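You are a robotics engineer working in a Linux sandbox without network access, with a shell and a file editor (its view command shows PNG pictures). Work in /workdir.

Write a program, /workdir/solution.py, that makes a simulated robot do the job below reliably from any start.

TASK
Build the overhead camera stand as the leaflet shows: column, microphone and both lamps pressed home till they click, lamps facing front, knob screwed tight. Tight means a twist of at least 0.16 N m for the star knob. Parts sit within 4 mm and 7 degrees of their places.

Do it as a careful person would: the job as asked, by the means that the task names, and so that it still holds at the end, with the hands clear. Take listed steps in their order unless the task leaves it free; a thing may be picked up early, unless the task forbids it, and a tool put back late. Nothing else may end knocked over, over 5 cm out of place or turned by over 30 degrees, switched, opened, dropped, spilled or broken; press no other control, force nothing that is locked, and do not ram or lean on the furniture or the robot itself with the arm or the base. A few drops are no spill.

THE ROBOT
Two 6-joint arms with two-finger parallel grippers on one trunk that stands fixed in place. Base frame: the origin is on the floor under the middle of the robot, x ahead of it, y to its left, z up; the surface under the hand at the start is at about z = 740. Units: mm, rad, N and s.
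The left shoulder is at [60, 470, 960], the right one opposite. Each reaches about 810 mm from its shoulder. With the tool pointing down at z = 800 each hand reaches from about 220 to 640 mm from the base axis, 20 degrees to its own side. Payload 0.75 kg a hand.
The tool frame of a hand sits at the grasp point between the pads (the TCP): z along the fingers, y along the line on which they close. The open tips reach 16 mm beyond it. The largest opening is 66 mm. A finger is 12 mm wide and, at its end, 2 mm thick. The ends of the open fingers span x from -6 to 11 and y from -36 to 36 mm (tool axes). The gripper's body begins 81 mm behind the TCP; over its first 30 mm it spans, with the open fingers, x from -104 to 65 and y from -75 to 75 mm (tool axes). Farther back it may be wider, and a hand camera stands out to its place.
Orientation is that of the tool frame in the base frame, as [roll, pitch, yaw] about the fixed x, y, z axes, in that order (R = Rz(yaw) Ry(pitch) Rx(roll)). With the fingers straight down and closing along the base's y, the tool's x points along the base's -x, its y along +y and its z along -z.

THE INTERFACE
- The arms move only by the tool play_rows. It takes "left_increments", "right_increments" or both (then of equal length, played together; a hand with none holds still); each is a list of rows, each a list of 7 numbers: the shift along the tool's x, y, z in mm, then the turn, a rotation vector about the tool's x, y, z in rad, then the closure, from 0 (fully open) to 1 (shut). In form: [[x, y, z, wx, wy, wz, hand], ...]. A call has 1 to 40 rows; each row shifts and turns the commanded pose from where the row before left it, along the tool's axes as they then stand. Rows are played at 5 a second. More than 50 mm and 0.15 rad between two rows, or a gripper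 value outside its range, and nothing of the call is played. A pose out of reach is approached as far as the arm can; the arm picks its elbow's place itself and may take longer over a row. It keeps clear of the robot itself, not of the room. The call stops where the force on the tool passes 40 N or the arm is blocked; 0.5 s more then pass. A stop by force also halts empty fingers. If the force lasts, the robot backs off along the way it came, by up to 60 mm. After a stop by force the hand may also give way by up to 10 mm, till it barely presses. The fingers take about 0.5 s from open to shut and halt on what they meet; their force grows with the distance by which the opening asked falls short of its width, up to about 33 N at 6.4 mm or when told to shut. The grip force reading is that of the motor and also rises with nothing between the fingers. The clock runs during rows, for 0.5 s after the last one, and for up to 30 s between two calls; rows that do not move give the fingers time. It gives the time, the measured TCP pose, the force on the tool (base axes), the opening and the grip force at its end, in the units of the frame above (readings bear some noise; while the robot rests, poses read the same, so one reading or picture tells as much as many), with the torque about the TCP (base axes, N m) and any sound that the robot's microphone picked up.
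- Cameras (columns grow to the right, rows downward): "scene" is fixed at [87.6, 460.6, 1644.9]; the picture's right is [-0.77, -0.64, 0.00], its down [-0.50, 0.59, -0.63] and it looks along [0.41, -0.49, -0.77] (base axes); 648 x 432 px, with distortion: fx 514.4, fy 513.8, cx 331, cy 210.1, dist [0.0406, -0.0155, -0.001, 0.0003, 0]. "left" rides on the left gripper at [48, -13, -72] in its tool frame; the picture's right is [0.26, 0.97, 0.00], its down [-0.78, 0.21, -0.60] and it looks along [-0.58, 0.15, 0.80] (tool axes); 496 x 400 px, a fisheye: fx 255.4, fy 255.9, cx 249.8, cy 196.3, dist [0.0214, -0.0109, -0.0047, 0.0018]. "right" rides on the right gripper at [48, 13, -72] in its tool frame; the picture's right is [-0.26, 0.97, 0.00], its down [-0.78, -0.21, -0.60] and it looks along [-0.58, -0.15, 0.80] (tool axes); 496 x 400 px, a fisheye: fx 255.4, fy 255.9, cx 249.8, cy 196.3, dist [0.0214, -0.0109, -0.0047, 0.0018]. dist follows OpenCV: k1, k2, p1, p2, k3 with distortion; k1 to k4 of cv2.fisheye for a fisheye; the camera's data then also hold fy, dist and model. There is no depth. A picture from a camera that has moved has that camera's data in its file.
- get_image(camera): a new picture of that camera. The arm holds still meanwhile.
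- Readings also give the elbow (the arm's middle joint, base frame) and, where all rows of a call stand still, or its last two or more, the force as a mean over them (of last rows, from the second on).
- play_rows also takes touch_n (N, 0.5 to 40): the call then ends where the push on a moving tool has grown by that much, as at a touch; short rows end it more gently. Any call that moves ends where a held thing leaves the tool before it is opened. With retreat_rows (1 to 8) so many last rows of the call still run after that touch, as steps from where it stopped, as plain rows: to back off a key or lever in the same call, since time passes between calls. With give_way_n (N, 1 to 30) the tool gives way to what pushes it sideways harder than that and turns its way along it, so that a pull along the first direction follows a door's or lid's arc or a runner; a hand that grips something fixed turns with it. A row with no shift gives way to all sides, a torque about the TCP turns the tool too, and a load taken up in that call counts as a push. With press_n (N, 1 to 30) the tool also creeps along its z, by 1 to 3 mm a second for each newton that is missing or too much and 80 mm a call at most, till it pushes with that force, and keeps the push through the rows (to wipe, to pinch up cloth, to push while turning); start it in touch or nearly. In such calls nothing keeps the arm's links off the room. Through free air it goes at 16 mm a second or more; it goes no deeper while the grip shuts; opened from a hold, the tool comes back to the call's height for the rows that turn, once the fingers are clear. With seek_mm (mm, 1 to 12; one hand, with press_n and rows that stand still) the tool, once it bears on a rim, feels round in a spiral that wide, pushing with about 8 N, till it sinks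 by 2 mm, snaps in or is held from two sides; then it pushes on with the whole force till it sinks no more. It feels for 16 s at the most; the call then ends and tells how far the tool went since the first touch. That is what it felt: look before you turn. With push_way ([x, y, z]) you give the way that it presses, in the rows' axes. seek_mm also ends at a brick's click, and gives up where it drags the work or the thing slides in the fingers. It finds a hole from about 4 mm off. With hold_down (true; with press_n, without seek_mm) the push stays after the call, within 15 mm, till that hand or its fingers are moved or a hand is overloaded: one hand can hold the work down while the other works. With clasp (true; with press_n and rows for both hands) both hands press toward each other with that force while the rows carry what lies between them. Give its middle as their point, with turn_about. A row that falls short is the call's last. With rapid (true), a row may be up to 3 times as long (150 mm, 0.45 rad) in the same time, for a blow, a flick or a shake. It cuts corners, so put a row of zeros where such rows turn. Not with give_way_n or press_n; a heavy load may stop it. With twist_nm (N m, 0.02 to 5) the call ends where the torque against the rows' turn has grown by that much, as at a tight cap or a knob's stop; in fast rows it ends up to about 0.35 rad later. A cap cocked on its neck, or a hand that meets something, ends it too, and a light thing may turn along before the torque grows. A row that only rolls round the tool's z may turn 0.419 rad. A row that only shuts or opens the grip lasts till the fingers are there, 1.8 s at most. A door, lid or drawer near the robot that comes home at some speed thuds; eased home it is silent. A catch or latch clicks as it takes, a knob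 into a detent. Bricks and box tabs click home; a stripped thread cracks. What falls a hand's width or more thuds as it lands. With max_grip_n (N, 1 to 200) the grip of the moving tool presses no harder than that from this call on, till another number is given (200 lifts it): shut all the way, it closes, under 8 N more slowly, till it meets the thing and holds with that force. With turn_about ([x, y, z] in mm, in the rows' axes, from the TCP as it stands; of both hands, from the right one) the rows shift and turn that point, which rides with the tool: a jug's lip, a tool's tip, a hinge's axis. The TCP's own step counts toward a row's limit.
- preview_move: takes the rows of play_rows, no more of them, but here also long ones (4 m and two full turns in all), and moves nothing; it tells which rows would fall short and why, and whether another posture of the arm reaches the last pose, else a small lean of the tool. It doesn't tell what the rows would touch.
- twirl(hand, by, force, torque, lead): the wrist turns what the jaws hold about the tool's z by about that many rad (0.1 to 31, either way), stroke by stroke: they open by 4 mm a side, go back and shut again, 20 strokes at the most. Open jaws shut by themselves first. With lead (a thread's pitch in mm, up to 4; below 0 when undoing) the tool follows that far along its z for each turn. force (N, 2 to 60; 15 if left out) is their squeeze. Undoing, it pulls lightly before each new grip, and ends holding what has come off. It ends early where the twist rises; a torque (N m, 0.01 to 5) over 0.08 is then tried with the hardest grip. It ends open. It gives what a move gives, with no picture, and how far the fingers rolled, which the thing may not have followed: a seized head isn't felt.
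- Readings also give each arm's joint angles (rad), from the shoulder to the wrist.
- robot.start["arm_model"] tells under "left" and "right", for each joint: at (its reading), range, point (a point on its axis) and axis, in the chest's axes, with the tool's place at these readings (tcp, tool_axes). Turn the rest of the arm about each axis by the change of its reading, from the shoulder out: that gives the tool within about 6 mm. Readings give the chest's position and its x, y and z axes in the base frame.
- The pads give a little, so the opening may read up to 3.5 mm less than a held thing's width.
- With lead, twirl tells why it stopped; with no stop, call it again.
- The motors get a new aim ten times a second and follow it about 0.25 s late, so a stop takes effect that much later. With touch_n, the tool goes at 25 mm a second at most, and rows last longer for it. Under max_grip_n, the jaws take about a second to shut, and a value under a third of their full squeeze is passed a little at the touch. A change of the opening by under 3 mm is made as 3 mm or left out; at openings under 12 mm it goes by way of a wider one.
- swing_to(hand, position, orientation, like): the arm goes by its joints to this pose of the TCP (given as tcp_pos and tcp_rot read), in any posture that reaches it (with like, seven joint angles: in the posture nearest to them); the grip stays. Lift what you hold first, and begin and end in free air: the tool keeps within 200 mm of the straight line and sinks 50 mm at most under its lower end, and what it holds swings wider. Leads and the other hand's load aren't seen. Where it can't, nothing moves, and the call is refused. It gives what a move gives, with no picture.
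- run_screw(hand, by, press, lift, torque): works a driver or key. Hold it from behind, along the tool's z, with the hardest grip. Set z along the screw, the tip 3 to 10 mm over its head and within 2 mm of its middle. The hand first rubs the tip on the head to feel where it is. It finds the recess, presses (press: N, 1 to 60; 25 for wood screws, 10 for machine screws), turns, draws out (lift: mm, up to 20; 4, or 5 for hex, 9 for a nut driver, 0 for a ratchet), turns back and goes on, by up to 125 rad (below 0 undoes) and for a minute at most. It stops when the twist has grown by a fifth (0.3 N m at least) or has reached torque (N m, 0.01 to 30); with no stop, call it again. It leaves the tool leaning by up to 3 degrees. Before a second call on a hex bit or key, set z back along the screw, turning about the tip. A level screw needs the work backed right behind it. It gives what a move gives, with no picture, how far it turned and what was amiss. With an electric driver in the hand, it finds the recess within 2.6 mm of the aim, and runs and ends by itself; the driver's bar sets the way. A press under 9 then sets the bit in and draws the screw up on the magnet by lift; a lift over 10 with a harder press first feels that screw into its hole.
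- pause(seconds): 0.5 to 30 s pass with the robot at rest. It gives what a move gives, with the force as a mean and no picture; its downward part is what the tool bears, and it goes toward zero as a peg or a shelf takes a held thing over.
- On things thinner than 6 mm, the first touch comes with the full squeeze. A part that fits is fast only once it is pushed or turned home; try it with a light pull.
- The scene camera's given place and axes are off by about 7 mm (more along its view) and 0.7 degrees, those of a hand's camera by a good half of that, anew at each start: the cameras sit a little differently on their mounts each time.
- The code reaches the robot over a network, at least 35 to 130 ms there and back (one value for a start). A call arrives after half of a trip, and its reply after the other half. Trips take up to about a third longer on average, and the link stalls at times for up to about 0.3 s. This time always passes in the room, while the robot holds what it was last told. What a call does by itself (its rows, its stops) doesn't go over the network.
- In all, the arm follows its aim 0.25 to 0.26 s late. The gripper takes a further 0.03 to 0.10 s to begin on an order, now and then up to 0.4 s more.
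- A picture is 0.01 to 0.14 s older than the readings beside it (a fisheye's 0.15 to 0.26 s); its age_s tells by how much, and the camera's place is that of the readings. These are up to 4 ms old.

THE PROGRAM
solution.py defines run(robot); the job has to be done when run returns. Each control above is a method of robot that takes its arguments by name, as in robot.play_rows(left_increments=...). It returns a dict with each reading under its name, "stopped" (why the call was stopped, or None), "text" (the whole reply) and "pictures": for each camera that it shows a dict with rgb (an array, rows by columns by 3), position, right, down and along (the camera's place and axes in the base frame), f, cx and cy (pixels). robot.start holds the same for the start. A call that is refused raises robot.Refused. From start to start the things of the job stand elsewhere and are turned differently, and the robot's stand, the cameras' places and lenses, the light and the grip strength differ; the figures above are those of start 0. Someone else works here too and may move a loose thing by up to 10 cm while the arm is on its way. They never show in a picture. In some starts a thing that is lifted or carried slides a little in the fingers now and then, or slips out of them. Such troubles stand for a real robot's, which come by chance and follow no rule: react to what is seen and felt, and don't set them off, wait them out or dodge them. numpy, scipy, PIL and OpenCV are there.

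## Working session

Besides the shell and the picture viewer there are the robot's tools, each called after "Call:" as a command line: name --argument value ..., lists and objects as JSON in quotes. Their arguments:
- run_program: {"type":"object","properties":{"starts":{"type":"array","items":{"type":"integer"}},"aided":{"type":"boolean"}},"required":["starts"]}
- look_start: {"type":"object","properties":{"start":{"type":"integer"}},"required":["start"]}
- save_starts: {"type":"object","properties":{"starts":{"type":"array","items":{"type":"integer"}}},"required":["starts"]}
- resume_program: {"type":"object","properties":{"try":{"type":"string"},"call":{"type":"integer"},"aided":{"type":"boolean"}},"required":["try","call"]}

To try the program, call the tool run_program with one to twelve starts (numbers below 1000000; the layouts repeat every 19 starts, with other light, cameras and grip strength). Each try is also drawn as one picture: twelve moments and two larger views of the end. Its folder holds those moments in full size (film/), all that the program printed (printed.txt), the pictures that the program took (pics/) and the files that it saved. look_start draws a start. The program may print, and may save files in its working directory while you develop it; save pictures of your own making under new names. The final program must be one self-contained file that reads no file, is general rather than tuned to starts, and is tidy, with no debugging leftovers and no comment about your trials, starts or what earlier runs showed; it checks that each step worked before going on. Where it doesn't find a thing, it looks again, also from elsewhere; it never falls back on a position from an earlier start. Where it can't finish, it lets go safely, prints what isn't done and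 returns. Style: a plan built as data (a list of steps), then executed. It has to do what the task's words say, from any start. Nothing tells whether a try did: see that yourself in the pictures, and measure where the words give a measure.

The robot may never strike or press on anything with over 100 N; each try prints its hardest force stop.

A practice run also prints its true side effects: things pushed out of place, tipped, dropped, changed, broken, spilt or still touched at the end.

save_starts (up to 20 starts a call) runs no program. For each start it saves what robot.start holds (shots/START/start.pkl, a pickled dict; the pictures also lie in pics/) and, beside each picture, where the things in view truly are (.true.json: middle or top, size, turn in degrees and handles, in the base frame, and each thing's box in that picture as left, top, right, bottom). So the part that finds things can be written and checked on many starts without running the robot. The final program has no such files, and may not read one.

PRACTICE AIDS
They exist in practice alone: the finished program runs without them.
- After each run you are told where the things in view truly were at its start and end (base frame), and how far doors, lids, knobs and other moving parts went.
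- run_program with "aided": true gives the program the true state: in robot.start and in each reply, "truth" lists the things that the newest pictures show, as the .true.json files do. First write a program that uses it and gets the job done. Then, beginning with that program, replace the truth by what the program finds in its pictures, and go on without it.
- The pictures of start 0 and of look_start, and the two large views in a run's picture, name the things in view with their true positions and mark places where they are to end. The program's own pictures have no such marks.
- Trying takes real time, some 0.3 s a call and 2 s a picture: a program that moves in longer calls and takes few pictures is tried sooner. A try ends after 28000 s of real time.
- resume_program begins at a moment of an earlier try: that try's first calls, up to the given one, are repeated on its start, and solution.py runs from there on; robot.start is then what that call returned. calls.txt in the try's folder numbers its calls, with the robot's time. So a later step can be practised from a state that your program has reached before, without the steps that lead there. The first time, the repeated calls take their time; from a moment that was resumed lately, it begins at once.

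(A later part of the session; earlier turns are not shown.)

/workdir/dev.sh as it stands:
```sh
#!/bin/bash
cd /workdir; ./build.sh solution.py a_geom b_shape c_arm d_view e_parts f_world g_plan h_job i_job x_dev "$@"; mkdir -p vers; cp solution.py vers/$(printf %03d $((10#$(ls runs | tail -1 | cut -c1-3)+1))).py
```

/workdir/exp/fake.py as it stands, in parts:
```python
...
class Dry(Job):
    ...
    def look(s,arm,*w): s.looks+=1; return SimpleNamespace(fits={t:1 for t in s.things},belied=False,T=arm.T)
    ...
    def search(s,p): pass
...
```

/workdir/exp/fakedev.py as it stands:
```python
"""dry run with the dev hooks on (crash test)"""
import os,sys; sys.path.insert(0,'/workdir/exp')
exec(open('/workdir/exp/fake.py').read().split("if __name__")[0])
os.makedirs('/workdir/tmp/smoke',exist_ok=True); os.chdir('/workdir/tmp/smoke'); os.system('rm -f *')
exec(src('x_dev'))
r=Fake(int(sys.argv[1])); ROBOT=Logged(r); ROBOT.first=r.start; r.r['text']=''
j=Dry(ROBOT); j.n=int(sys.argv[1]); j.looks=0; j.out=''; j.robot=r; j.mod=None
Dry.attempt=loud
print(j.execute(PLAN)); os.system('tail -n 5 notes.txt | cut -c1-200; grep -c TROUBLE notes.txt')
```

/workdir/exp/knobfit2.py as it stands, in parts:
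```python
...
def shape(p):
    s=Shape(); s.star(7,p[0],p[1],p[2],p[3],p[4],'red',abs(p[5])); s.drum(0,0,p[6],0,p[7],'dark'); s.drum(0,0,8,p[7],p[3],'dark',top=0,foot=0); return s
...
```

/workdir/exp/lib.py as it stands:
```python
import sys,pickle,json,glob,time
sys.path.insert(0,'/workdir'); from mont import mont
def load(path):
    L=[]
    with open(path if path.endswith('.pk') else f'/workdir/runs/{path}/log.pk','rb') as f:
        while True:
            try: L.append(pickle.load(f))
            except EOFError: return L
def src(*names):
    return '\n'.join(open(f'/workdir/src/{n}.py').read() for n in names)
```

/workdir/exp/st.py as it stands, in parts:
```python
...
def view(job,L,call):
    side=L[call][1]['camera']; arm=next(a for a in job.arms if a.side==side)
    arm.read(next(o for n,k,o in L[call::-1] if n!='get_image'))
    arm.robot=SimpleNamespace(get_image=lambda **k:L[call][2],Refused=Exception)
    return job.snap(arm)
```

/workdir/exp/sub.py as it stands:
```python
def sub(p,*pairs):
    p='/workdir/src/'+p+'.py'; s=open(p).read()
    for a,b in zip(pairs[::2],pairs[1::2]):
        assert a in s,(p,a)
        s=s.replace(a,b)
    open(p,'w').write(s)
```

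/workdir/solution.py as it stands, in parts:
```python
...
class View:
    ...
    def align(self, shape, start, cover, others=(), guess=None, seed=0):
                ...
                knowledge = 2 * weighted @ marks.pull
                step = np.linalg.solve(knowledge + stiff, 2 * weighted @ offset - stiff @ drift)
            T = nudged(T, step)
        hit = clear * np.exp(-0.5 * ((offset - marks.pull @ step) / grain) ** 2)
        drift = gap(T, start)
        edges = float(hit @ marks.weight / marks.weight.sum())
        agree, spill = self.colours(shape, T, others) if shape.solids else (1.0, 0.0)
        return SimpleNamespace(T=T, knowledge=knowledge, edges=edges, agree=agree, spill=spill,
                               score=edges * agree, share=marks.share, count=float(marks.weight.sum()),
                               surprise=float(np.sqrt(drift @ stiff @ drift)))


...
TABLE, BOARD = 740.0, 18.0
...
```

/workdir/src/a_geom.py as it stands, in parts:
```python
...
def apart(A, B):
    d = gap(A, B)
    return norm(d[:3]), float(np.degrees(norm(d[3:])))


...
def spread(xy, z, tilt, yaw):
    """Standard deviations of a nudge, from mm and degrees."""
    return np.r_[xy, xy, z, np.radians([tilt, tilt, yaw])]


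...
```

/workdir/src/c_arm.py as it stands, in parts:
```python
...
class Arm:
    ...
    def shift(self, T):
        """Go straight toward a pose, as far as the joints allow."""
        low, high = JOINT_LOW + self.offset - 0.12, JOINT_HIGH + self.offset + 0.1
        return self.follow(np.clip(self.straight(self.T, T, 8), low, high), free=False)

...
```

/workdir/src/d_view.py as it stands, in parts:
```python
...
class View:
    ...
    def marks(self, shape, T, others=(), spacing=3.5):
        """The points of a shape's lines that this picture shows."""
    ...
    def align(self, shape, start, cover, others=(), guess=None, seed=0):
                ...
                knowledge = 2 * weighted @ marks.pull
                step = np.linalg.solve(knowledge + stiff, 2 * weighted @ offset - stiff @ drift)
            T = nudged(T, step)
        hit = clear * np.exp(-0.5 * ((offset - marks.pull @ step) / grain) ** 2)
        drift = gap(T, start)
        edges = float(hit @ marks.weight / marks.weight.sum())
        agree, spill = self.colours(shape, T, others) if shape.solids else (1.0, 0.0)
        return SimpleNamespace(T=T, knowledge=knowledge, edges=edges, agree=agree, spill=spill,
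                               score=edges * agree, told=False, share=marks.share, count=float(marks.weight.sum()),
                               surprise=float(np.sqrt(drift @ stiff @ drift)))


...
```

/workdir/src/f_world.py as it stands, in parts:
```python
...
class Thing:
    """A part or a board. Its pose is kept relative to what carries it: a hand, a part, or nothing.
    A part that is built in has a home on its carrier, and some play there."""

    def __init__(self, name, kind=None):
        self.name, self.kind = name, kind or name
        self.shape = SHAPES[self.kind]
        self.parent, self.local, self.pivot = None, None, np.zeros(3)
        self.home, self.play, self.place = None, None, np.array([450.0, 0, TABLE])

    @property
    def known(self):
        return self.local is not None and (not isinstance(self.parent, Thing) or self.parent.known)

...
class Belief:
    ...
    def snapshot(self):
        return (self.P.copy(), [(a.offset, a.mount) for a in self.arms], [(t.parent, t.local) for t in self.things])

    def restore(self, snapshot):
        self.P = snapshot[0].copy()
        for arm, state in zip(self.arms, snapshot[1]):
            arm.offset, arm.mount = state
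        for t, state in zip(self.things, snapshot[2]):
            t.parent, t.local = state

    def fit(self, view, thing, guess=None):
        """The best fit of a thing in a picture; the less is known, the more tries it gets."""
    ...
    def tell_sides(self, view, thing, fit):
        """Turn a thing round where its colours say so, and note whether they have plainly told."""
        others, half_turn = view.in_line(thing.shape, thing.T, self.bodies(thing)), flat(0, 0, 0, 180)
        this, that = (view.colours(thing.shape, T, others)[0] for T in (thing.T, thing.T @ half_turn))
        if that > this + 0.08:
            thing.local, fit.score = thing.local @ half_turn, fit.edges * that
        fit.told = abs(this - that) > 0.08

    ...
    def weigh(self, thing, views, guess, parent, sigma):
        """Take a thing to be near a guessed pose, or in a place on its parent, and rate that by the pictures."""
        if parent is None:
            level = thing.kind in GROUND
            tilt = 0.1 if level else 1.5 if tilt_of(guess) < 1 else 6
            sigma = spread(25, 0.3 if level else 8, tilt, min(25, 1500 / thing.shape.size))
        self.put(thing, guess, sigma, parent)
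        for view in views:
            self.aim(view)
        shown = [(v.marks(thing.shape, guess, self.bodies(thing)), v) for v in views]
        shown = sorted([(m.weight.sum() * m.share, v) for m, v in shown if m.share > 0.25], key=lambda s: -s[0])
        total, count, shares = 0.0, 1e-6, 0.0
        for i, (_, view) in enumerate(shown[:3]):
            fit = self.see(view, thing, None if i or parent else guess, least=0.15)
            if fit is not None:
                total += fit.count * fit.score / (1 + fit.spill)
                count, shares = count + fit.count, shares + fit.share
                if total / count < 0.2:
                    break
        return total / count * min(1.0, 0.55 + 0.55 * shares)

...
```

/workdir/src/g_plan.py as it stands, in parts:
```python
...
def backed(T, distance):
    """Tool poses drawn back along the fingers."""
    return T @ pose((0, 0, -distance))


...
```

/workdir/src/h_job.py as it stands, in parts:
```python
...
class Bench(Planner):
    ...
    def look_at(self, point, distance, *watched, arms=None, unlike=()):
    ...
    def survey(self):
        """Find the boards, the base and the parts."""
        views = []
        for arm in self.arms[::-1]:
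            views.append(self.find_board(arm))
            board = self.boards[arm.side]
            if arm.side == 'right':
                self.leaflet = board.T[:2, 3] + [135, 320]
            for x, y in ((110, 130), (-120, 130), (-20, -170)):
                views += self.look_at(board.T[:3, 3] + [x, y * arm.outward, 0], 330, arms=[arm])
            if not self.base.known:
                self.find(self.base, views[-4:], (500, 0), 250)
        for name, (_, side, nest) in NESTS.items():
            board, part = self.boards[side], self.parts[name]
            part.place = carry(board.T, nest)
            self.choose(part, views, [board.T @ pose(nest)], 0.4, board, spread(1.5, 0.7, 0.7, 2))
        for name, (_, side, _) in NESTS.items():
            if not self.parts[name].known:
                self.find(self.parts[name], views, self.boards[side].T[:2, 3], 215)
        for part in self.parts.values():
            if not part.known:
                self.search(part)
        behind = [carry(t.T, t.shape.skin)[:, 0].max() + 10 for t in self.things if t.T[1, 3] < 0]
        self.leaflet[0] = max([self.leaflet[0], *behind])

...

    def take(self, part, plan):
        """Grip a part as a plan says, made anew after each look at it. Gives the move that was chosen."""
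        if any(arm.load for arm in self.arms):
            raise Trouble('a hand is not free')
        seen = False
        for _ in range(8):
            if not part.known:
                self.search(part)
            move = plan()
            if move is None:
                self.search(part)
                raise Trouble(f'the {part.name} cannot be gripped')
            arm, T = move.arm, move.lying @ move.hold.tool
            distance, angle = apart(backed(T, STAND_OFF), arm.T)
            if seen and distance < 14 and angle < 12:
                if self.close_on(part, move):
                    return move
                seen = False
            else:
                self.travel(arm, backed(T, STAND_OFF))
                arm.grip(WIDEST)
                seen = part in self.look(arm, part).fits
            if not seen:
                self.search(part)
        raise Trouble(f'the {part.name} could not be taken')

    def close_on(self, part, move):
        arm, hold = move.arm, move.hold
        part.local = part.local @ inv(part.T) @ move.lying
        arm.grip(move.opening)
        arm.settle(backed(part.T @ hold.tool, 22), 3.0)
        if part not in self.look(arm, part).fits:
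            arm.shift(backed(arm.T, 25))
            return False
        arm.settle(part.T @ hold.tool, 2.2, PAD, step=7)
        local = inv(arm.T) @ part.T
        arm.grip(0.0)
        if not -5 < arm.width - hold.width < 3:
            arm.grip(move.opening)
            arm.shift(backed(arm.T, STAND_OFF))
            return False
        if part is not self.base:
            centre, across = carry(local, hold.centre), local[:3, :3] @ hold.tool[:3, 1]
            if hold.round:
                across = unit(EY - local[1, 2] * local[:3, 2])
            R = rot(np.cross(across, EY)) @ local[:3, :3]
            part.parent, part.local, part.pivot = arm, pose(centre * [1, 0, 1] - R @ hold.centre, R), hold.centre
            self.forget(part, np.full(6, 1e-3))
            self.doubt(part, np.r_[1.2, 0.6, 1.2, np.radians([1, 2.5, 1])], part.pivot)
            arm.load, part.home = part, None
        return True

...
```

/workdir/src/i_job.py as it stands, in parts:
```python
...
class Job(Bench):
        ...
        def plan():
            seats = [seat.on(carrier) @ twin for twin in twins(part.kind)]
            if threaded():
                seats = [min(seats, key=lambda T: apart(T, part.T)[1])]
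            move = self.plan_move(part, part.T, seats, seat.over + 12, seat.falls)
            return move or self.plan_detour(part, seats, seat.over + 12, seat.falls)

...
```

```bash
cd /workdir; grep -h '==' runs/014_start17/notes.txt | cut -c1-80; ls -la --time-style=full-iso runs/014_start17/state* | awk '{print $7,$9}' | sed -n '1p;$p'; cat exp/sub.py; cat exp/fake.py | head -80
```

```text
[0 0s] == do_find base cpu 1
[22 43s] == new base cpu 8
[48 93s] == do_fit battery cpu 18
[71 136s] == do_fit column cpu 20
[95 179s] == do_press column cpu 24
[105 195s] == do_fit short spacer cpu 25
[129 243s] == do_fit lamp bar cpu 33
[153 289s] == do_fit left lamp cpu 37
[174 324s] == do_press left lamp cpu 40
[185 345s] == do_fit right lamp cpu 41
[211 401s] == do_press right lamp cpu 45
[221 417s] == do_fit long spacer cpu 47
[246 463s] == do_fit boom cpu 49
[270 509s] == do_fit knob cpu 53
[292 550s] == do_tighten knob cpu 57
[353 709s] == do_fit counterweight cpu 62
[377 753s] == do_fit microphone cpu 67
[404 813s] == do_press microphone cpu 74
[413 827s] == do_fit camera cpu 75
[437 872s] == park cpu 78
[438 874s] == park cpu 78
09:32:02.076022890 runs/014_start17/state0000.pk
10:11:23.057292944 runs/014_start17/state0413.pk
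def sub(p,*pairs):
    p='/workdir/src/'+p+'.py'; s=open(p).read()
    for a,b in zip(pairs[::2],pairs[1::2]):
        assert a in s,(p,a)
        s=s.replace(a,b)
    open(p,'w').write(s)
from lib import *
exec(src('a_geom','b_shape','c_arm','d_view','e_parts','f_world','g_plan','h_job','i_job'))
np.set_printoptions(precision=1,suppress=True,linewidth=200)
KIND={'camera stand base':'base','battery pack':'battery','camera boom':'boom','small camera':'camera','square column':'column','little lamp':'lamp','star knob':'knob','boom parts board':'right','column parts board':'left','short spacer':0,'long spacer':0,'lamp bar':0,'counterweight':0,'microphone':0}
def layout(s):
    D={}
    L=[t for f in glob.glob(f'/workdir/shots/{s}/**/*.true.json',recursive=True) for j in [json.load(open(f))] for t in (j if isinstance(j,list) else j.get('things',j.get('truth')))]
    for r in glob.glob('/workdir/runs/008_*'):
        if int(r.split('start')[-1])%19==s and s in(1,10): L+=[t for n,k,o in load(r+'/log.pk') for t in o.get('truth',[])]
    for t in L:
        if t['name'] in KIND: D[KIND[t['name']] or t['name']]=t
    return D
class Fake:
    class Refused(Exception): pass
    def __init__(s,n):
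        s.start=pickle.load(open(f'/workdir/shots/{n}/start.pkl','rb')); s.r=dict(s.start); s.rows=s.calls=0; s.w=0; s.rolls=0
        s.arms={a:Arm(s,a) for a in('left','right')}; s.T={a:s.arms[a].T for a in s.arms}
    def play_rows(s,**k):
        s.calls+=1; s.r['stopped']=None
        for a,arm in s.arms.items():
            for r in k.get(a+'_increments',[]):
                assert norm(r[:3])<=50 and (norm(r[3:6])<=0.15 or norm(r[:5])==0 and abs(r[5])<0.419),r
                s.rows+=1; s.T[a]=s.T[a]@pose(r[:3],rot(r[3:6])); s.r[a+'_grip_width']=max(66*(1-r[6]),s.w)
            s.r[a+'_tcp_pos']=s.T[a][:3,3]; s.r[a+'_tcp_rot']=Rotation.from_matrix(s.T[a][:3,:3]).as_euler('xyz')
            s.r[a+'_joint angles']=np.insert(arm.solve(s.T[a])*np.where([1,0,0,1,0,1],-arm.outward,1),2,0)
        if 'twist_nm' in k:
            s.rolls+=1
            if s.rolls>8: s.r['stopped']='twist'
        s.r['heard']='snap' if s.pressing else ''; json.dumps(k); return s.r
    pressing=False
    def swing_to(s,**k): json.dumps(k); return dict(s.r,stopped=None)
    def twirl(s,**k): return dict(s.r,stopped='twist')
Arm.lead=lambda s,q,sense:np.zeros(6)
Arm.give=lambda s,f:np.zeros(6)
class Dry(Job):
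    def survey(s):
        D=layout(s.n)
        if 'left' not in D: D['left']=dict(centre=[D['right']['centre'][0]+30,D['right']['centre'][1]+520,0],yaw=-90)
        for k,b in s.boards.items(): s.put(b,flat(*D[k]['centre'][:2],740,D[k]['yaw']),np.ones(6))
        s.put(s.base,flat(*D['base']['centre'][:2],740,D['base']['yaw']),np.ones(6))
        for n,(kind,side,nest) in NESTS.items():
            T=s.boards[side].T@pose(nest); t=D.get(kind); p=s.parts[n]
            if t and kind in('battery','knob','counterweight','short spacer','long spacer','microphone'):
                R=turn(EZ,t['yaw'] if not 30<t['tilt']<50 else 0)@turn(EX,t['tilt']); T=pose(t['centre']-R@p.shape.bounds.mean(0),R)
                if t['tilt']>5: T=shifted(T,EZ*(s.floor(np.array([t['centre']],float))[0]-carry(T,p.shape.skin)[:,2].min()))
            s.put(p,T,np.ones(6))
        s.leaflet=max([s.boards['right'].T[0,3]+135]+[carry(t.T,t.shape.skin)[:,0].max()+10 for t in s.things if t.T[1,3]<0]),s.boards['right'].T[1,3]+320
        for a in s.arms: s.park(a)
        if s.mod: s.mod(s)
        s.out+=f' {s.base.T[:2,3]}'
    def do_site(s,b): super().do_site(b); s.out+=f'->{s.base.T[:2,3]} c{s.stand_cost(s.base.T[None])[0]:.1f} y{yaw_of(s.base.T):.0f}'
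    def do_press(s,p): s.robot.pressing=True; super().do_press(p); s.robot.pressing=False
    def look(s,arm,*w): s.looks+=1; return SimpleNamespace(fits={t:1 for t in s.things},belied=False,T=arm.T)
    def choose(s,*a): return 1
    def search(s,p): pass
    def attempt(s,f,*a):
        f(*a); return True
    def way(s,arm,goal):
        path=super().way(arm,goal); pts=hand_points(round(arm.width),arm.outward); B=s.bodies(arm.load)
        if arm.load: pts=np.vstack([pts,carry(arm.load.local,arm.load.shape.skin)])
        c=min(s.clearance(carry(arm.chain(q)[0],pts),B) for q in path)
        if c<4: s.out+=f'<{c:.0f}>'
        return path
    def close_on(s,part,move):
        s.robot.w=move.hold.width; r=super().close_on(part,move)
        P,S=move.lying@move.hold.tool,getattr(move,'seat',move.lying)@move.hold.tool
        sg=lambda T:(180-tilt_of(T))*(-1 if T[2,0]>0 else 1)
        s.out+=f' {part.name[:2]+part.name.split()[-1][:2]*(" " in part.name)}:{move.arm.side[0].upper()}{move.cost:.0f}({sg(P):.0f},{sg(S):.0f})'+(f'w{move.hold.width:.0f}' if part.kind in('microphone','boom','lamp bar') else '')
        return r
    def set_down(s,*a): s.out+='DETOUR'; super().set_down(*a)
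    def let_go(s,*a): super().let_go(*a); s.robot.w=0
_d=Fitting.depth
def depth(f):
    d=_d(f)
    if d>f.seat.rest: f.bench.out+=f'f{d:.0f}'
    return d
Fitting.depth=depth
def dry(n,mod=None,plan=PLAN):
    t0=time.time(); r=Fake(n); j=Dry(r); j.n=n; j.looks=0; j.out=''; j.robot=r; j.mod=mod
    try: j.execute(plan); j.clear_off()
```

```bash
cd /workdir/exp; cat > /tmp/e.py <<'EOF'
from sub import sub
sub('f_world',
'''        self.home, self.play, self.place = None, None, np.array([450.0, 0, TABLE])
''','''        self.home, self.play, self.place = None, None, np.array([450.0, 0, TABLE])
        self.told = False
''',
'''    A part that is built in has a home on its carrier, and some play there."""''',
'''    A part that is built in has a home on its carrier, and some play there. A part whose outline is the
    same from front and back is told once its colours have shown which is which."""''',
'''        return (self.P.copy(), [(a.offset, a.mount) for a in self.arms], [(t.parent, t.local) for t in self.things])
''','''        return (self.P.copy(), [(a.offset, a.mount) for a in self.arms],
                [(t.parent, t.local, t.told) for t in self.things])
''',
'''            t.parent, t.local = state''','''            t.parent, t.local, t.told = state''',
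'''        """Turn a thing round where its colours say so, and note whether they have plainly told."""''',
'''        """Turn a thing round where its colours say so."""''',
'''        fit.told = abs(this - that) > 0.08''','''        thing.told = thing.told or abs(this - that) > 0.08''',
'''            sigma = spread(25, 0.3 if level else 8, tilt, min(25, 1500 / thing.shape.size))
''','''            sigma = spread(25, 0.3 if level else 8, tilt, min(25, 1500 / thing.shape.size))
            thing.told = False
''')
sub('d_view','''score=edges * agree, told=False, share=marks.share, count=float(marks.weight.sum()),''','''score=edges * agree, share=marks.share, count=float(marks.weight.sum()),''')
sub('h_job',
'''            if not part.known:
                self.search(part)
            move = plan()''','''            if not part.known:
                self.search(part)
            self.find_front(part)
            move = plan()''',
'''    def take(self, part, plan):''','''    def find_front(self, part):
        """Look at a part from one side after another until its front is known."""
        views = []
        for _ in range(5):
            if part.kind in SIDED and not part.told:
                views += self.look_at(part.middle, 190, part, unlike=[view.T for view in views])

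    def take(self, part, plan):''',
'''        if part not in self.look(arm, part).fits:
            arm.shift(backed(arm.T, 25))''','''        if part not in self.look(arm, part).fits or apart(part.T @ hold.tool, arm.T)[1] > 15:
            arm.shift(backed(arm.T, 25))''')
EOF
python3 /tmp/e.py; sed -n 80,100p fake.py; sed -i 's/    def search(s,p): pass/    def search(s,p): pass\n    def find_front(s,p): pass/' fake.py; (OMP_NUM_THREADS=1 python3 fake.py 0 1 2 3 4 5 6 7 8 9 > /tmp/f1.txt 2>&1 &  OMP_NUM_THREADS=1 python3 fake.py 10 11 12 13 14 15 16 17 18 > /tmp/f2.txt 2>&1; wait); cat /tmp/f1.txt /tmp/f2.txt
```

```text
    try: j.execute(plan); j.clear_off()
    except Exception as e:
        j.out+=' FAIL '+repr(e)
        if not isinstance(e,Trouble): import traceback; traceback.print_exc()
    print(n,f'{time.time()-t0:.0f}s r{r.rows} c{r.calls} l{j.looks}',j.out,flush=True); return j
if __name__=='__main__':
    for n in map(int,sys.argv[1:]): dry(n)
0 23s r2676 c312 l108  [531. -23.] ba:L2(40,40) ba:L1(32,32) ba:L1(24,24)->[347.6 -36.8] c0.0 y-87 ba:R0(0,0) co:L1(16,16) shsp:L3(16,16)f30 laba:L2(16,16)w36f18 lela:L0(0,0) rila:L7(-24,-24)<4> losp:L1(16,16) bo:R1(0,0)w36 kn:R0(0,0) co:R1(8,8) mi:R0(0,0)w22 ca:R1(0,0)
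1 45s r2768 c322 l113  [544. -27.] ba:R4(16,16) ba:R2(32,32) ba:R0(16,16)->[389.  -41.9] c5.2 y-90 ba:R1(0,0) co:L1(24,24) shsp:L3(32,32)f6 laba:L2(24,24)w36f12 lela:L0(0,0) rila:L5(8,8)DETOUR rila:R4(40,40) losp:L2(32,32) bo:R1(8,8)w36 kn:R0(8,8) co:R2(16,16) mi:R0(0,0)w22 ca:R1(0,0)
2 55s r2632 c302 l107  [441. -59.] ba:R0(8,8)->[361.3 -65.6] c0.6 y-90 ba:R0(0,0) co:L1(24,24) shsp:L3(32,32)f6 laba:L3(32,32)w36 lela:L0(8,8) rila:L1(0,0)DETOUR rila:R0(8,8) losp:L2(32,32) bo:R1(0,0)w36 kn:R0(0,0) co:R1(16,16) mi:R0(0,0)w22 ca:R1(0,0)
3 24s r2624 c303 l105  [503.  17.] ba:L2(32,32) ba:L0(16,16)->[343.9  29.2] c0.1 y-90 ba:R0(0,0) co:L0(0,0) shsp:L2(8,8)f30 laba:L1(0,0)w31f12 lela:L0(0,0) rila:L2(24,24)<3> losp:L0(8,8) bo:R1(16,16)w31 kn:R0(16,16) co:R2(24,24) mi:R1(8,8)w22 ca:R1(0,0)
4 43s r2726 c313 l110  [510. -80.] ba:R1(24,24) ba:R0(8,8)->[351. -63.] c0.3 y-85 ba:R0(0,0) co:L1(24,24) shsp:L3(24,24)f24 laba:L2(24,24)w36f12 lela:L0(0,0) rila:L2(8,8)DETOUR rila:R1(8,8) losp:L1(24,24) bo:R1(0,0)w36 kn:R0(0,0) co:R2(-24,17) mi:R6(-40,45)w22 ca:R1(0,0)
5 20s r2650 c302 l105  [479. -48.] ba:R1(24,24) ba:R0(8,8)->[339.3 -28.8] c0.0 y-91 ba:R0(0,0) co:L1(16,16) shsp:L3(16,16)f30 laba:L2(16,16)w36f18 lela:L0(0,0) rila:L5(-24,-24)<1> losp:L1(16,16) bo:R1(0,0)w36 kn:R0(8,8) co:R1(8,8) mi:R7(8,-77)w22 ca:R1(0,0)
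6 36s r2722 c312 l110  [523. -67.] ba:R1(24,24) ba:R0(16,16)->[364.3 -46.5] c0.2 y-90 ba:R0(0,0) co:L1(24,24) shsp:L3(24,24)f24 laba:L2(24,24)w36f12 lela:L0(0,0) rila:L4(0,0)DETOUR rila:R4(32,32) losp:L1(24,24) bo:R1(0,0)w36 kn:R0(8,8) co:R1(8,8) mi:R6(-24,61)w22 ca:R1(0,0)
7 21s r2718 c302 l105  [ 470. -139.] ba:R0(0,0) ba:R0(0,0)->[315.1 -99. ] c0.8 y-86 ba:R0(0,0) co:L1(24,24) shsp:L3(32,32)f6 laba:L2(32,32)w36 lela:L0(0,0) rila:R5(24,24) losp:L2(32,32) bo:R1(0,0)w36 kn:R0(0,0) co:R5(-40,50) mi:R6(-32,53)w22 ca:R1(0,0)
8 27s r2760 c304 l105  [476.  24.] ba:R1(32,32) ba:R1(24,24)->[336.3  31.2] c0.0 y-98 ba:R0(0,0) co:L0(0,0) shsp:L3(0,0)f42 laba:L1(0,0)w31f12 lela:L0(0,0) rila:L1(16,16) losp:L0(0,0) bo:R1(16,16)w31 kn:R1(16,16) co:R4(-40,50) mi:R7(8,-76)w22 ca:R2(8,8)
9 19s r2646 c304 l105  [443. -30.] ba:R0(16,16) ba:R0(8,8)->[339. -30.] c0.0 y-95 ba:R0(0,0) co:L1(16,16) shsp:L3(16,16)f30 laba:L2(16,16)w36f18 lela:L0(0,0) rila:L5(48,48) losp:L1(16,16) bo:R1(0,0)w31 kn:R0(0,0) co:R2(-24,17) mi:R6(-32,52)w22<-1> ca:R1(0,0)
10 26s r2830 c315 l108  [548. -14.] ba:R2(40,40) ba:R1(32,32) ba:L0(8,8)->[375.6  57.6] c0.7 y-91 ba:R0(16,16) co:L1(16,16) shsp:L4(32,32)f6 laba:L1(0,0)w31f12 lela:L0(0,0) rila:L1(16,16) losp:L1(16,16) bo:R2(32,32)w31 kn:R1(24,24) co:R5(-32,58) mi:R6(-24,61)w22<1> ca:R2(8,8)
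11 28s r2665 c301 l105  [478.  73.] ba:L1(16,16) ba:L0(8,8)->[318.2  67.3] c0.1 y-94 ba:R0(0,0) co:L0(0,0) shsp:L2(0,0)f42 laba:L1(0,0)w31f12 lela:L0(0,0) rila:L0(0,0) losp:L0(0,0) bo:R1(24,24)w31 kn:R1(16,16) co:R2(-8,30) mi:R1(16,16)w22 ca:R2(8,8)
12 34s r2674 c302 l105  [478.  91.] ba:L0(16,16) ba:L0(0,0)->[319.4  69.8] c0.2 y-89 ba:R0(0,0) co:L0(0,0) shsp:L2(0,0)f42 laba:L1(0,0)w31f12 lela:L0(0,0) rila:L0(0,0) losp:L0(0,0) bo:R1(24,24)w31 kn:R1(24,24) co:R3(32,32) mi:R6(-40,45)w22 ca:R2(8,8)
13 31s r2674 c301 l105  [467.  69.] ba:L0(16,16) ba:L0(0,0)->[307.  69.] c0.1 y-90 ba:R0(0,0) co:L0(0,0) shsp:L2(0,0)f42 laba:L1(0,0)w31f12 lela:L0(0,0) rila:L0(0,0) losp:L0(0,0) bo:R1(24,24)w31 kn:R1(16,16) co:R3(32,32) mi:R5(-48,37)w22 ca:R2(8,8)
14 48s r2778 c314 l110  [550. -35.] ba:R3(48,48) ba:R1(24,24)->[390.2 -40.7] c3.9 y-90 ba:R0(8,8) co:L1(24,24) shsp:L4(32,32)f6 laba:L2(24,24)w36f12 lela:L0(0,0) rila:L3(8,8)DETOUR rila:R2(32,32) losp:L2(32,32) bo:R1(8,8)w36 kn:R0(8,8) co:R1(16,16) mi:R6(-32,53)w22 ca:R1(0,0)
15 26s r2677 c313 l108  [528. -15.] ba:R2(40,40) ba:R1(24,24) ba:R0(8,8)->[345.3 -35.5] c0.0 y-90 ba:R0(0,0) co:L1(16,16) shsp:L3(16,16)f30 laba:L2(16,16)w36f18 lela:L0(0,0) rila:L6(-24,-24)<1> losp:L1(16,16) bo:R1(0,0)w36 kn:R0(0,0) co:R1(8,8) mi:R0(0,0)w22 ca:R1(0,0)
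16 47s r2720 c314 l110  [ 493. -111.] ba:R0(16,16) ba:R0(8,8)->[344.5 -63.5] c0.3 y-90 ba:R0(0,0) co:L1(24,24) shsp:L4(32,32)f6 laba:L2(24,24)w36f12 lela:L0(0,0) rila:L2(0,0)DETOUR rila:R2(16,16) losp:L1(24,24) bo:R1(0,0)w36 kn:R0(0,0) co:R1(8,8) mi:R6(-40,45)w22 ca:R1(0,0)
17 24s r2726 c304 l105  [449.  20.] ba:L1(16,16) ba:L0(8,8)->[345.5  28.8] c0.0 y-81 ba:R0(0,0) co:L0(0,0) shsp:L2(0,0)f42 laba:L1(0,0)w31f12 lela:L0(0,0) rila:L3(-16,-16) losp:L0(8,8) bo:R1(16,16)w31 kn:R1(16,16) co:R2(24,24) mi:R8(8,-77)w22 ca:R1(0,0)
18 24s r2765 c315 l108  [524.  15.] ba:R4(16,16) ba:R2(32,32) ba:R1(24,24)->[344.6  38.9] c0.0 y-92 ba:R7(-40,50) co:L0(0,0) shsp:L3(8,8)f30 laba:L1(0,0)w31f12 lela:L0(0,0) rila:L1(16,16) losp:L0(0,0) bo:R1(16,16)w31 kn:R0(16,16) co:R3(24,24) mi:R1(8,8)w22 ca:R2(8,8)Traceback (most recent call last):
  File "/tmp/e.py", line 1, in <module>
    from sub import sub
ModuleNotFoundError: No module named 'sub'
```

```bash
cd /workdir/exp; PYTHONPATH=. python3 /tmp/e.py && OMP_NUM_THREADS=1 python3 fakedev.py 3 2>&1 | tail -3; cat smoke2.py | head -30; cd ..; ./dev.sh
```

```text
[306 0s]    < play_rows 
0
[]
"""smoke2.py RUN N: feed solution.py the logged replies in order as far as the call kinds match (crash test)."""
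import sys,os,runpy; sys.path.insert(0,'/workdir/exp')
from lib import *
L=load(sys.argv[1]); os.makedirs('/workdir/tmp/smoke',exist_ok=True); os.chdir('/workdir/tmp/smoke'); os.system('rm -f *')
class Stop(BaseException): pass
class R:
    class Refused(Exception): pass
    start=L[0][2]; k=0; i=0
    def __getattr__(s,name):
        def call(**k):
            R.k+=1
            if R.k>int(sys.argv[2]): raise Stop()
            json.dumps(k)
            nxt=next(i for i in range(R.i+1,len(L)) if L[i][0]=='get_image')
            if name=='get_image':
                R.i=nxt; return L[nxt][2]
            side='left' if 'left_increments' in k or k.get('hand')=='left' else 'right'
            return next((o for m,kk,o in L[nxt::-1] if m!='get_image'))
        return call
try: runpy.run_path('/workdir/solution.py')['run'](R())
except Stop: pass
os.system('tail -n 25 notes.txt | cut -c1-200')
2341 solution.py
```

```bash
cd /workdir/exp; OMP_NUM_THREADS=1 python3 smoke2.py /workdir/runs/014_start17 26 2>&1 | tail -28
```

```text
Traceback (most recent call last):
  File "/workdir/exp/smoke2.py", line 4, in <module>
    L=load(sys.argv[1]); os.makedirs('/workdir/tmp/smoke',exist_ok=True); os.chdir('/workdir/tmp/smoke'); os.system('rm -f *')
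  File "/workdir/exp/lib.py", line 5, in load
    with open(path if path.endswith('.pk') else f'/workdir/runs/{path}/log.pk','rb') as f:
         ~~~~^^^^^^^^^^^^^^^^^^^^^^^^^^^^^^^^^^^^^^^^^^^^^^^^^^^^^^^^^^^^^^^^^^^^^^^
FileNotFoundError: [Errno 2] No such file or directory: '/workdir/runs//workdir/runs/014_start17/log.pk'
```

```bash
cd /workdir/exp; OMP_NUM_THREADS=1 python3 smoke2.py 014_start17 26 2>&1 | tail -28
```

```text
    ~~~~~~~~~~~^^
  File "/workdir/solution.py", line 2202, in new
    r = old(self, *a, **k)
  File "/workdir/solution.py", line 1641, in survey
    self.search(part)
    ~~~~~~~~~~~^^^^^^
  File "/workdir/solution.py", line 2202, in new
    r = old(self, *a, **k)
  File "/workdir/solution.py", line 1650, in search
    views += self.look_at([*place, TABLE + BOARD], 300, unlike=[v.T for v in views])
             ~~~~~~~~~~~~^^^^^^^^^^^^^^^^^^^^^^^^^^^^^^^^^^^^^^^^^^^^^^^^^^^^^^^^^^^
  File "/workdir/solution.py", line 1588, in look_at
    return [self.look(arm, *watched)]
            ~~~~~~~~~^^^^^^^^^^^^^^^
  File "/workdir/solution.py", line 2202, in new
    r = old(self, *a, **k)
  File "/workdir/solution.py", line 1525, in look
    view = self.snap(arm)
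  File "/workdir/solution.py", line 1517, in snap
    view = arm.picture()
  File "/workdir/solution.py", line 529, in picture
    view = View(self.call('get_image', camera=self.side)['pictures'][self.side])
                ~~~~~~~~~~~~~~~~~~~~~~~~~~~~~~~~~~~~~~~~~~~~~~~~~~~~^^^^^^^^^^^
KeyError: 'right'

CRASH base KeyError('right')
```

```bash
cd /workdir; grep -v '^ \|^Trace' tmp/smoke/notes.txt | head -40 | cut -c1-160; echo; sed -n 1,40p runs/014_start17/notes.txt | cut -c1-160
```

```text
[0 0s] == do_find base cpu 1
[6 8s]   choose right board 0.73 [ 421.1 -227.3  740. ] t0.0 y87.3
[8 12s] look r 
[10 16s] look r 
[12 20s] look r 
[12 20s]   choose base 0.56 [455.1  12.9 739.9] t0.0 y-82.4
[16 30s]   choose left board 0.76 [430.5 305.5 740. ] t0.0 y7.4
[18 34s] look l 
[20 38s] look l 
[22 43s] look l stand 0.70
[22 43s]   choose boom 0.6 [ 449.2 -143.9  765.6] t0.3 y-90.7
[22 43s]   choose lamp bar 0.68 [431.4 306.1 766.2] t0.6 y-84.9
[22 43s]   choose camera 0.68 [ 336.8 -282.6  757.9] t0.4 y-90.9
[22 43s]   choose column 0.5 [504.7 383.2 744.4] t0.2 y-85.1
[22 43s]   choose left lamp 0.71 [348.3 343.8 757.5] t0.4 y-85.0
[22 43s]   choose right lamp 0.72 [356.7 254.1 757.6] t0.5 y-85.0
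[22 43s]   choose battery 0.59 [ 497.4 -294.   743.8] t0.3 y-90.8
[22 43s]   choose knob 0.0 
[22 43s]   choose counterweight 0.71 [ 498.4 -224.2  757.9] t0.2 y-90.7
[22 43s]   choose short spacer 0.56 [518.3 243.9 758.1] t0.3 y-83.8
[22 43s]   choose long spacer 0.52 [512.  313.3 758.2] t0.5 y-83.5
[22 43s]   choose microphone 0.0 
[22 43s]   choose knob 0.77 [ 427.5 -232.9  757.1] t0.7 y15.7
[22 43s]   choose microphone 0.0 
[22 43s] SEARCH microphone
[25 53s] Traceback (most recent call last):
KeyError: 'right'


[0 0s] == do_find base cpu 1
[6 8s]   choose right board 0.73 [ 421.1 -227.3  740. ] t0.0 y87.3
[8 12s] look r 
[10 16s] look r 
[12 20s] look r 
[12 20s]   choose base 0.59 [454.8  12.9 739.9] t0.0 y-82.2
[16 30s]   choose left board 0.76 [430.5 305.5 740. ] t0.0 y7.4
[18 34s] look l 
[20 38s] look l 
[22 43s] look l stand 0.74
[22 43s]   choose boom 0.62 [ 450.  -143.3  765.6] t0.3 y-90.7
[22 43s]   choose lamp bar 0.71 [431.7 306.1 766.1] t0.4 y-84.9
[22 43s]   choose camera 0.69 [ 337.1 -281.8  758. ] t0.4 y-90.8
[22 43s]   choose column 0.49 [504.8 383.4 744.4] t0.2 y-85.0
[22 43s]   choose left lamp 0.72 [348.6 343.8 757.6] t0.4 y-85.0
[22 43s]   choose right lamp 0.71 [356.8 254.  757.6] t0.5 y-85.0
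[22 43s]   choose battery 0.6 [ 497.5 -293.6  743.5] t0.2 y-90.8
[22 43s]   choose knob 0.0 
[22 43s]   choose counterweight 0.74 [ 498.4 -223.5  757.9] t0.1 y-90.7
[22 43s]   choose short spacer 0.65 [518.3 243.9 757.6] t0.5 y-83.7
[22 43s]   choose long spacer 0.61 [512.  313.3 757.9] t0.4 y-83.7
[22 43s]   choose microphone 0.0 
[22 43s]   choose knob 0.64 [ 429.8 -233.4  754.1] t0.4 y5.9
[22 43s]   choose microphone 0.36 [ 418.5 -297.9  764.1] t84.9 y-116.7
[22 43s] offsets [ 15.5  -4.1  -0.  -54.4  -3.6  59.2] [-17.1  -2.3   0.7  24.6  14.3 -24.7] [ 5.6 -0.7 -0.6] [-1.  -1.8  6.2] leaflet [554.5  94.3]
[22 43s] == new base cpu 8
[24 53s] look l stand 0.68; base 0.68*0.97 s3
[27 58s] look l stand 0.68; base 0.68*0.97 s1
[29 61s] took base left cost 0.6 w39.6 c[ 0 20 36] open55.6 lean 24/24 read w39.7 [449.7  16.4 740.5] t0.1 y-81.5
[30 64s]    do_site short [-13.4 -11.1   4.1] F [16.6  0.9 -0.1]
[35 71s] look l stand 0.63; base 0.63*0.95 s2
[37 77s] look l stand 0.62; base 0.62*0.96 s1
[40 82s] look l stand 0.67; base 0.67*0.94 s1
[42 85s] took base left cost 0.2 w39.6 c[ 0 20 36] open55.6 lean 8/8 read w40.0 [385.9  27.5 740. ] t0.1 y-77.2
[43 88s]    do_site short [-14.9  -8.5  -0.1] F [18.3 -0.5  0. ]
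[48 93s] look l stand 0.67; base 0.67*0.98 s1
[48 93s] base at [354.5  31.  740.1] t0.1 y-75.0 0.08
[48 93s] == do_fit battery cpu 18
[51 107s] look r stand 0.73; battery 0.77*0.81 s1
[54 110s] look r battery 0.83*0.82 s1
```

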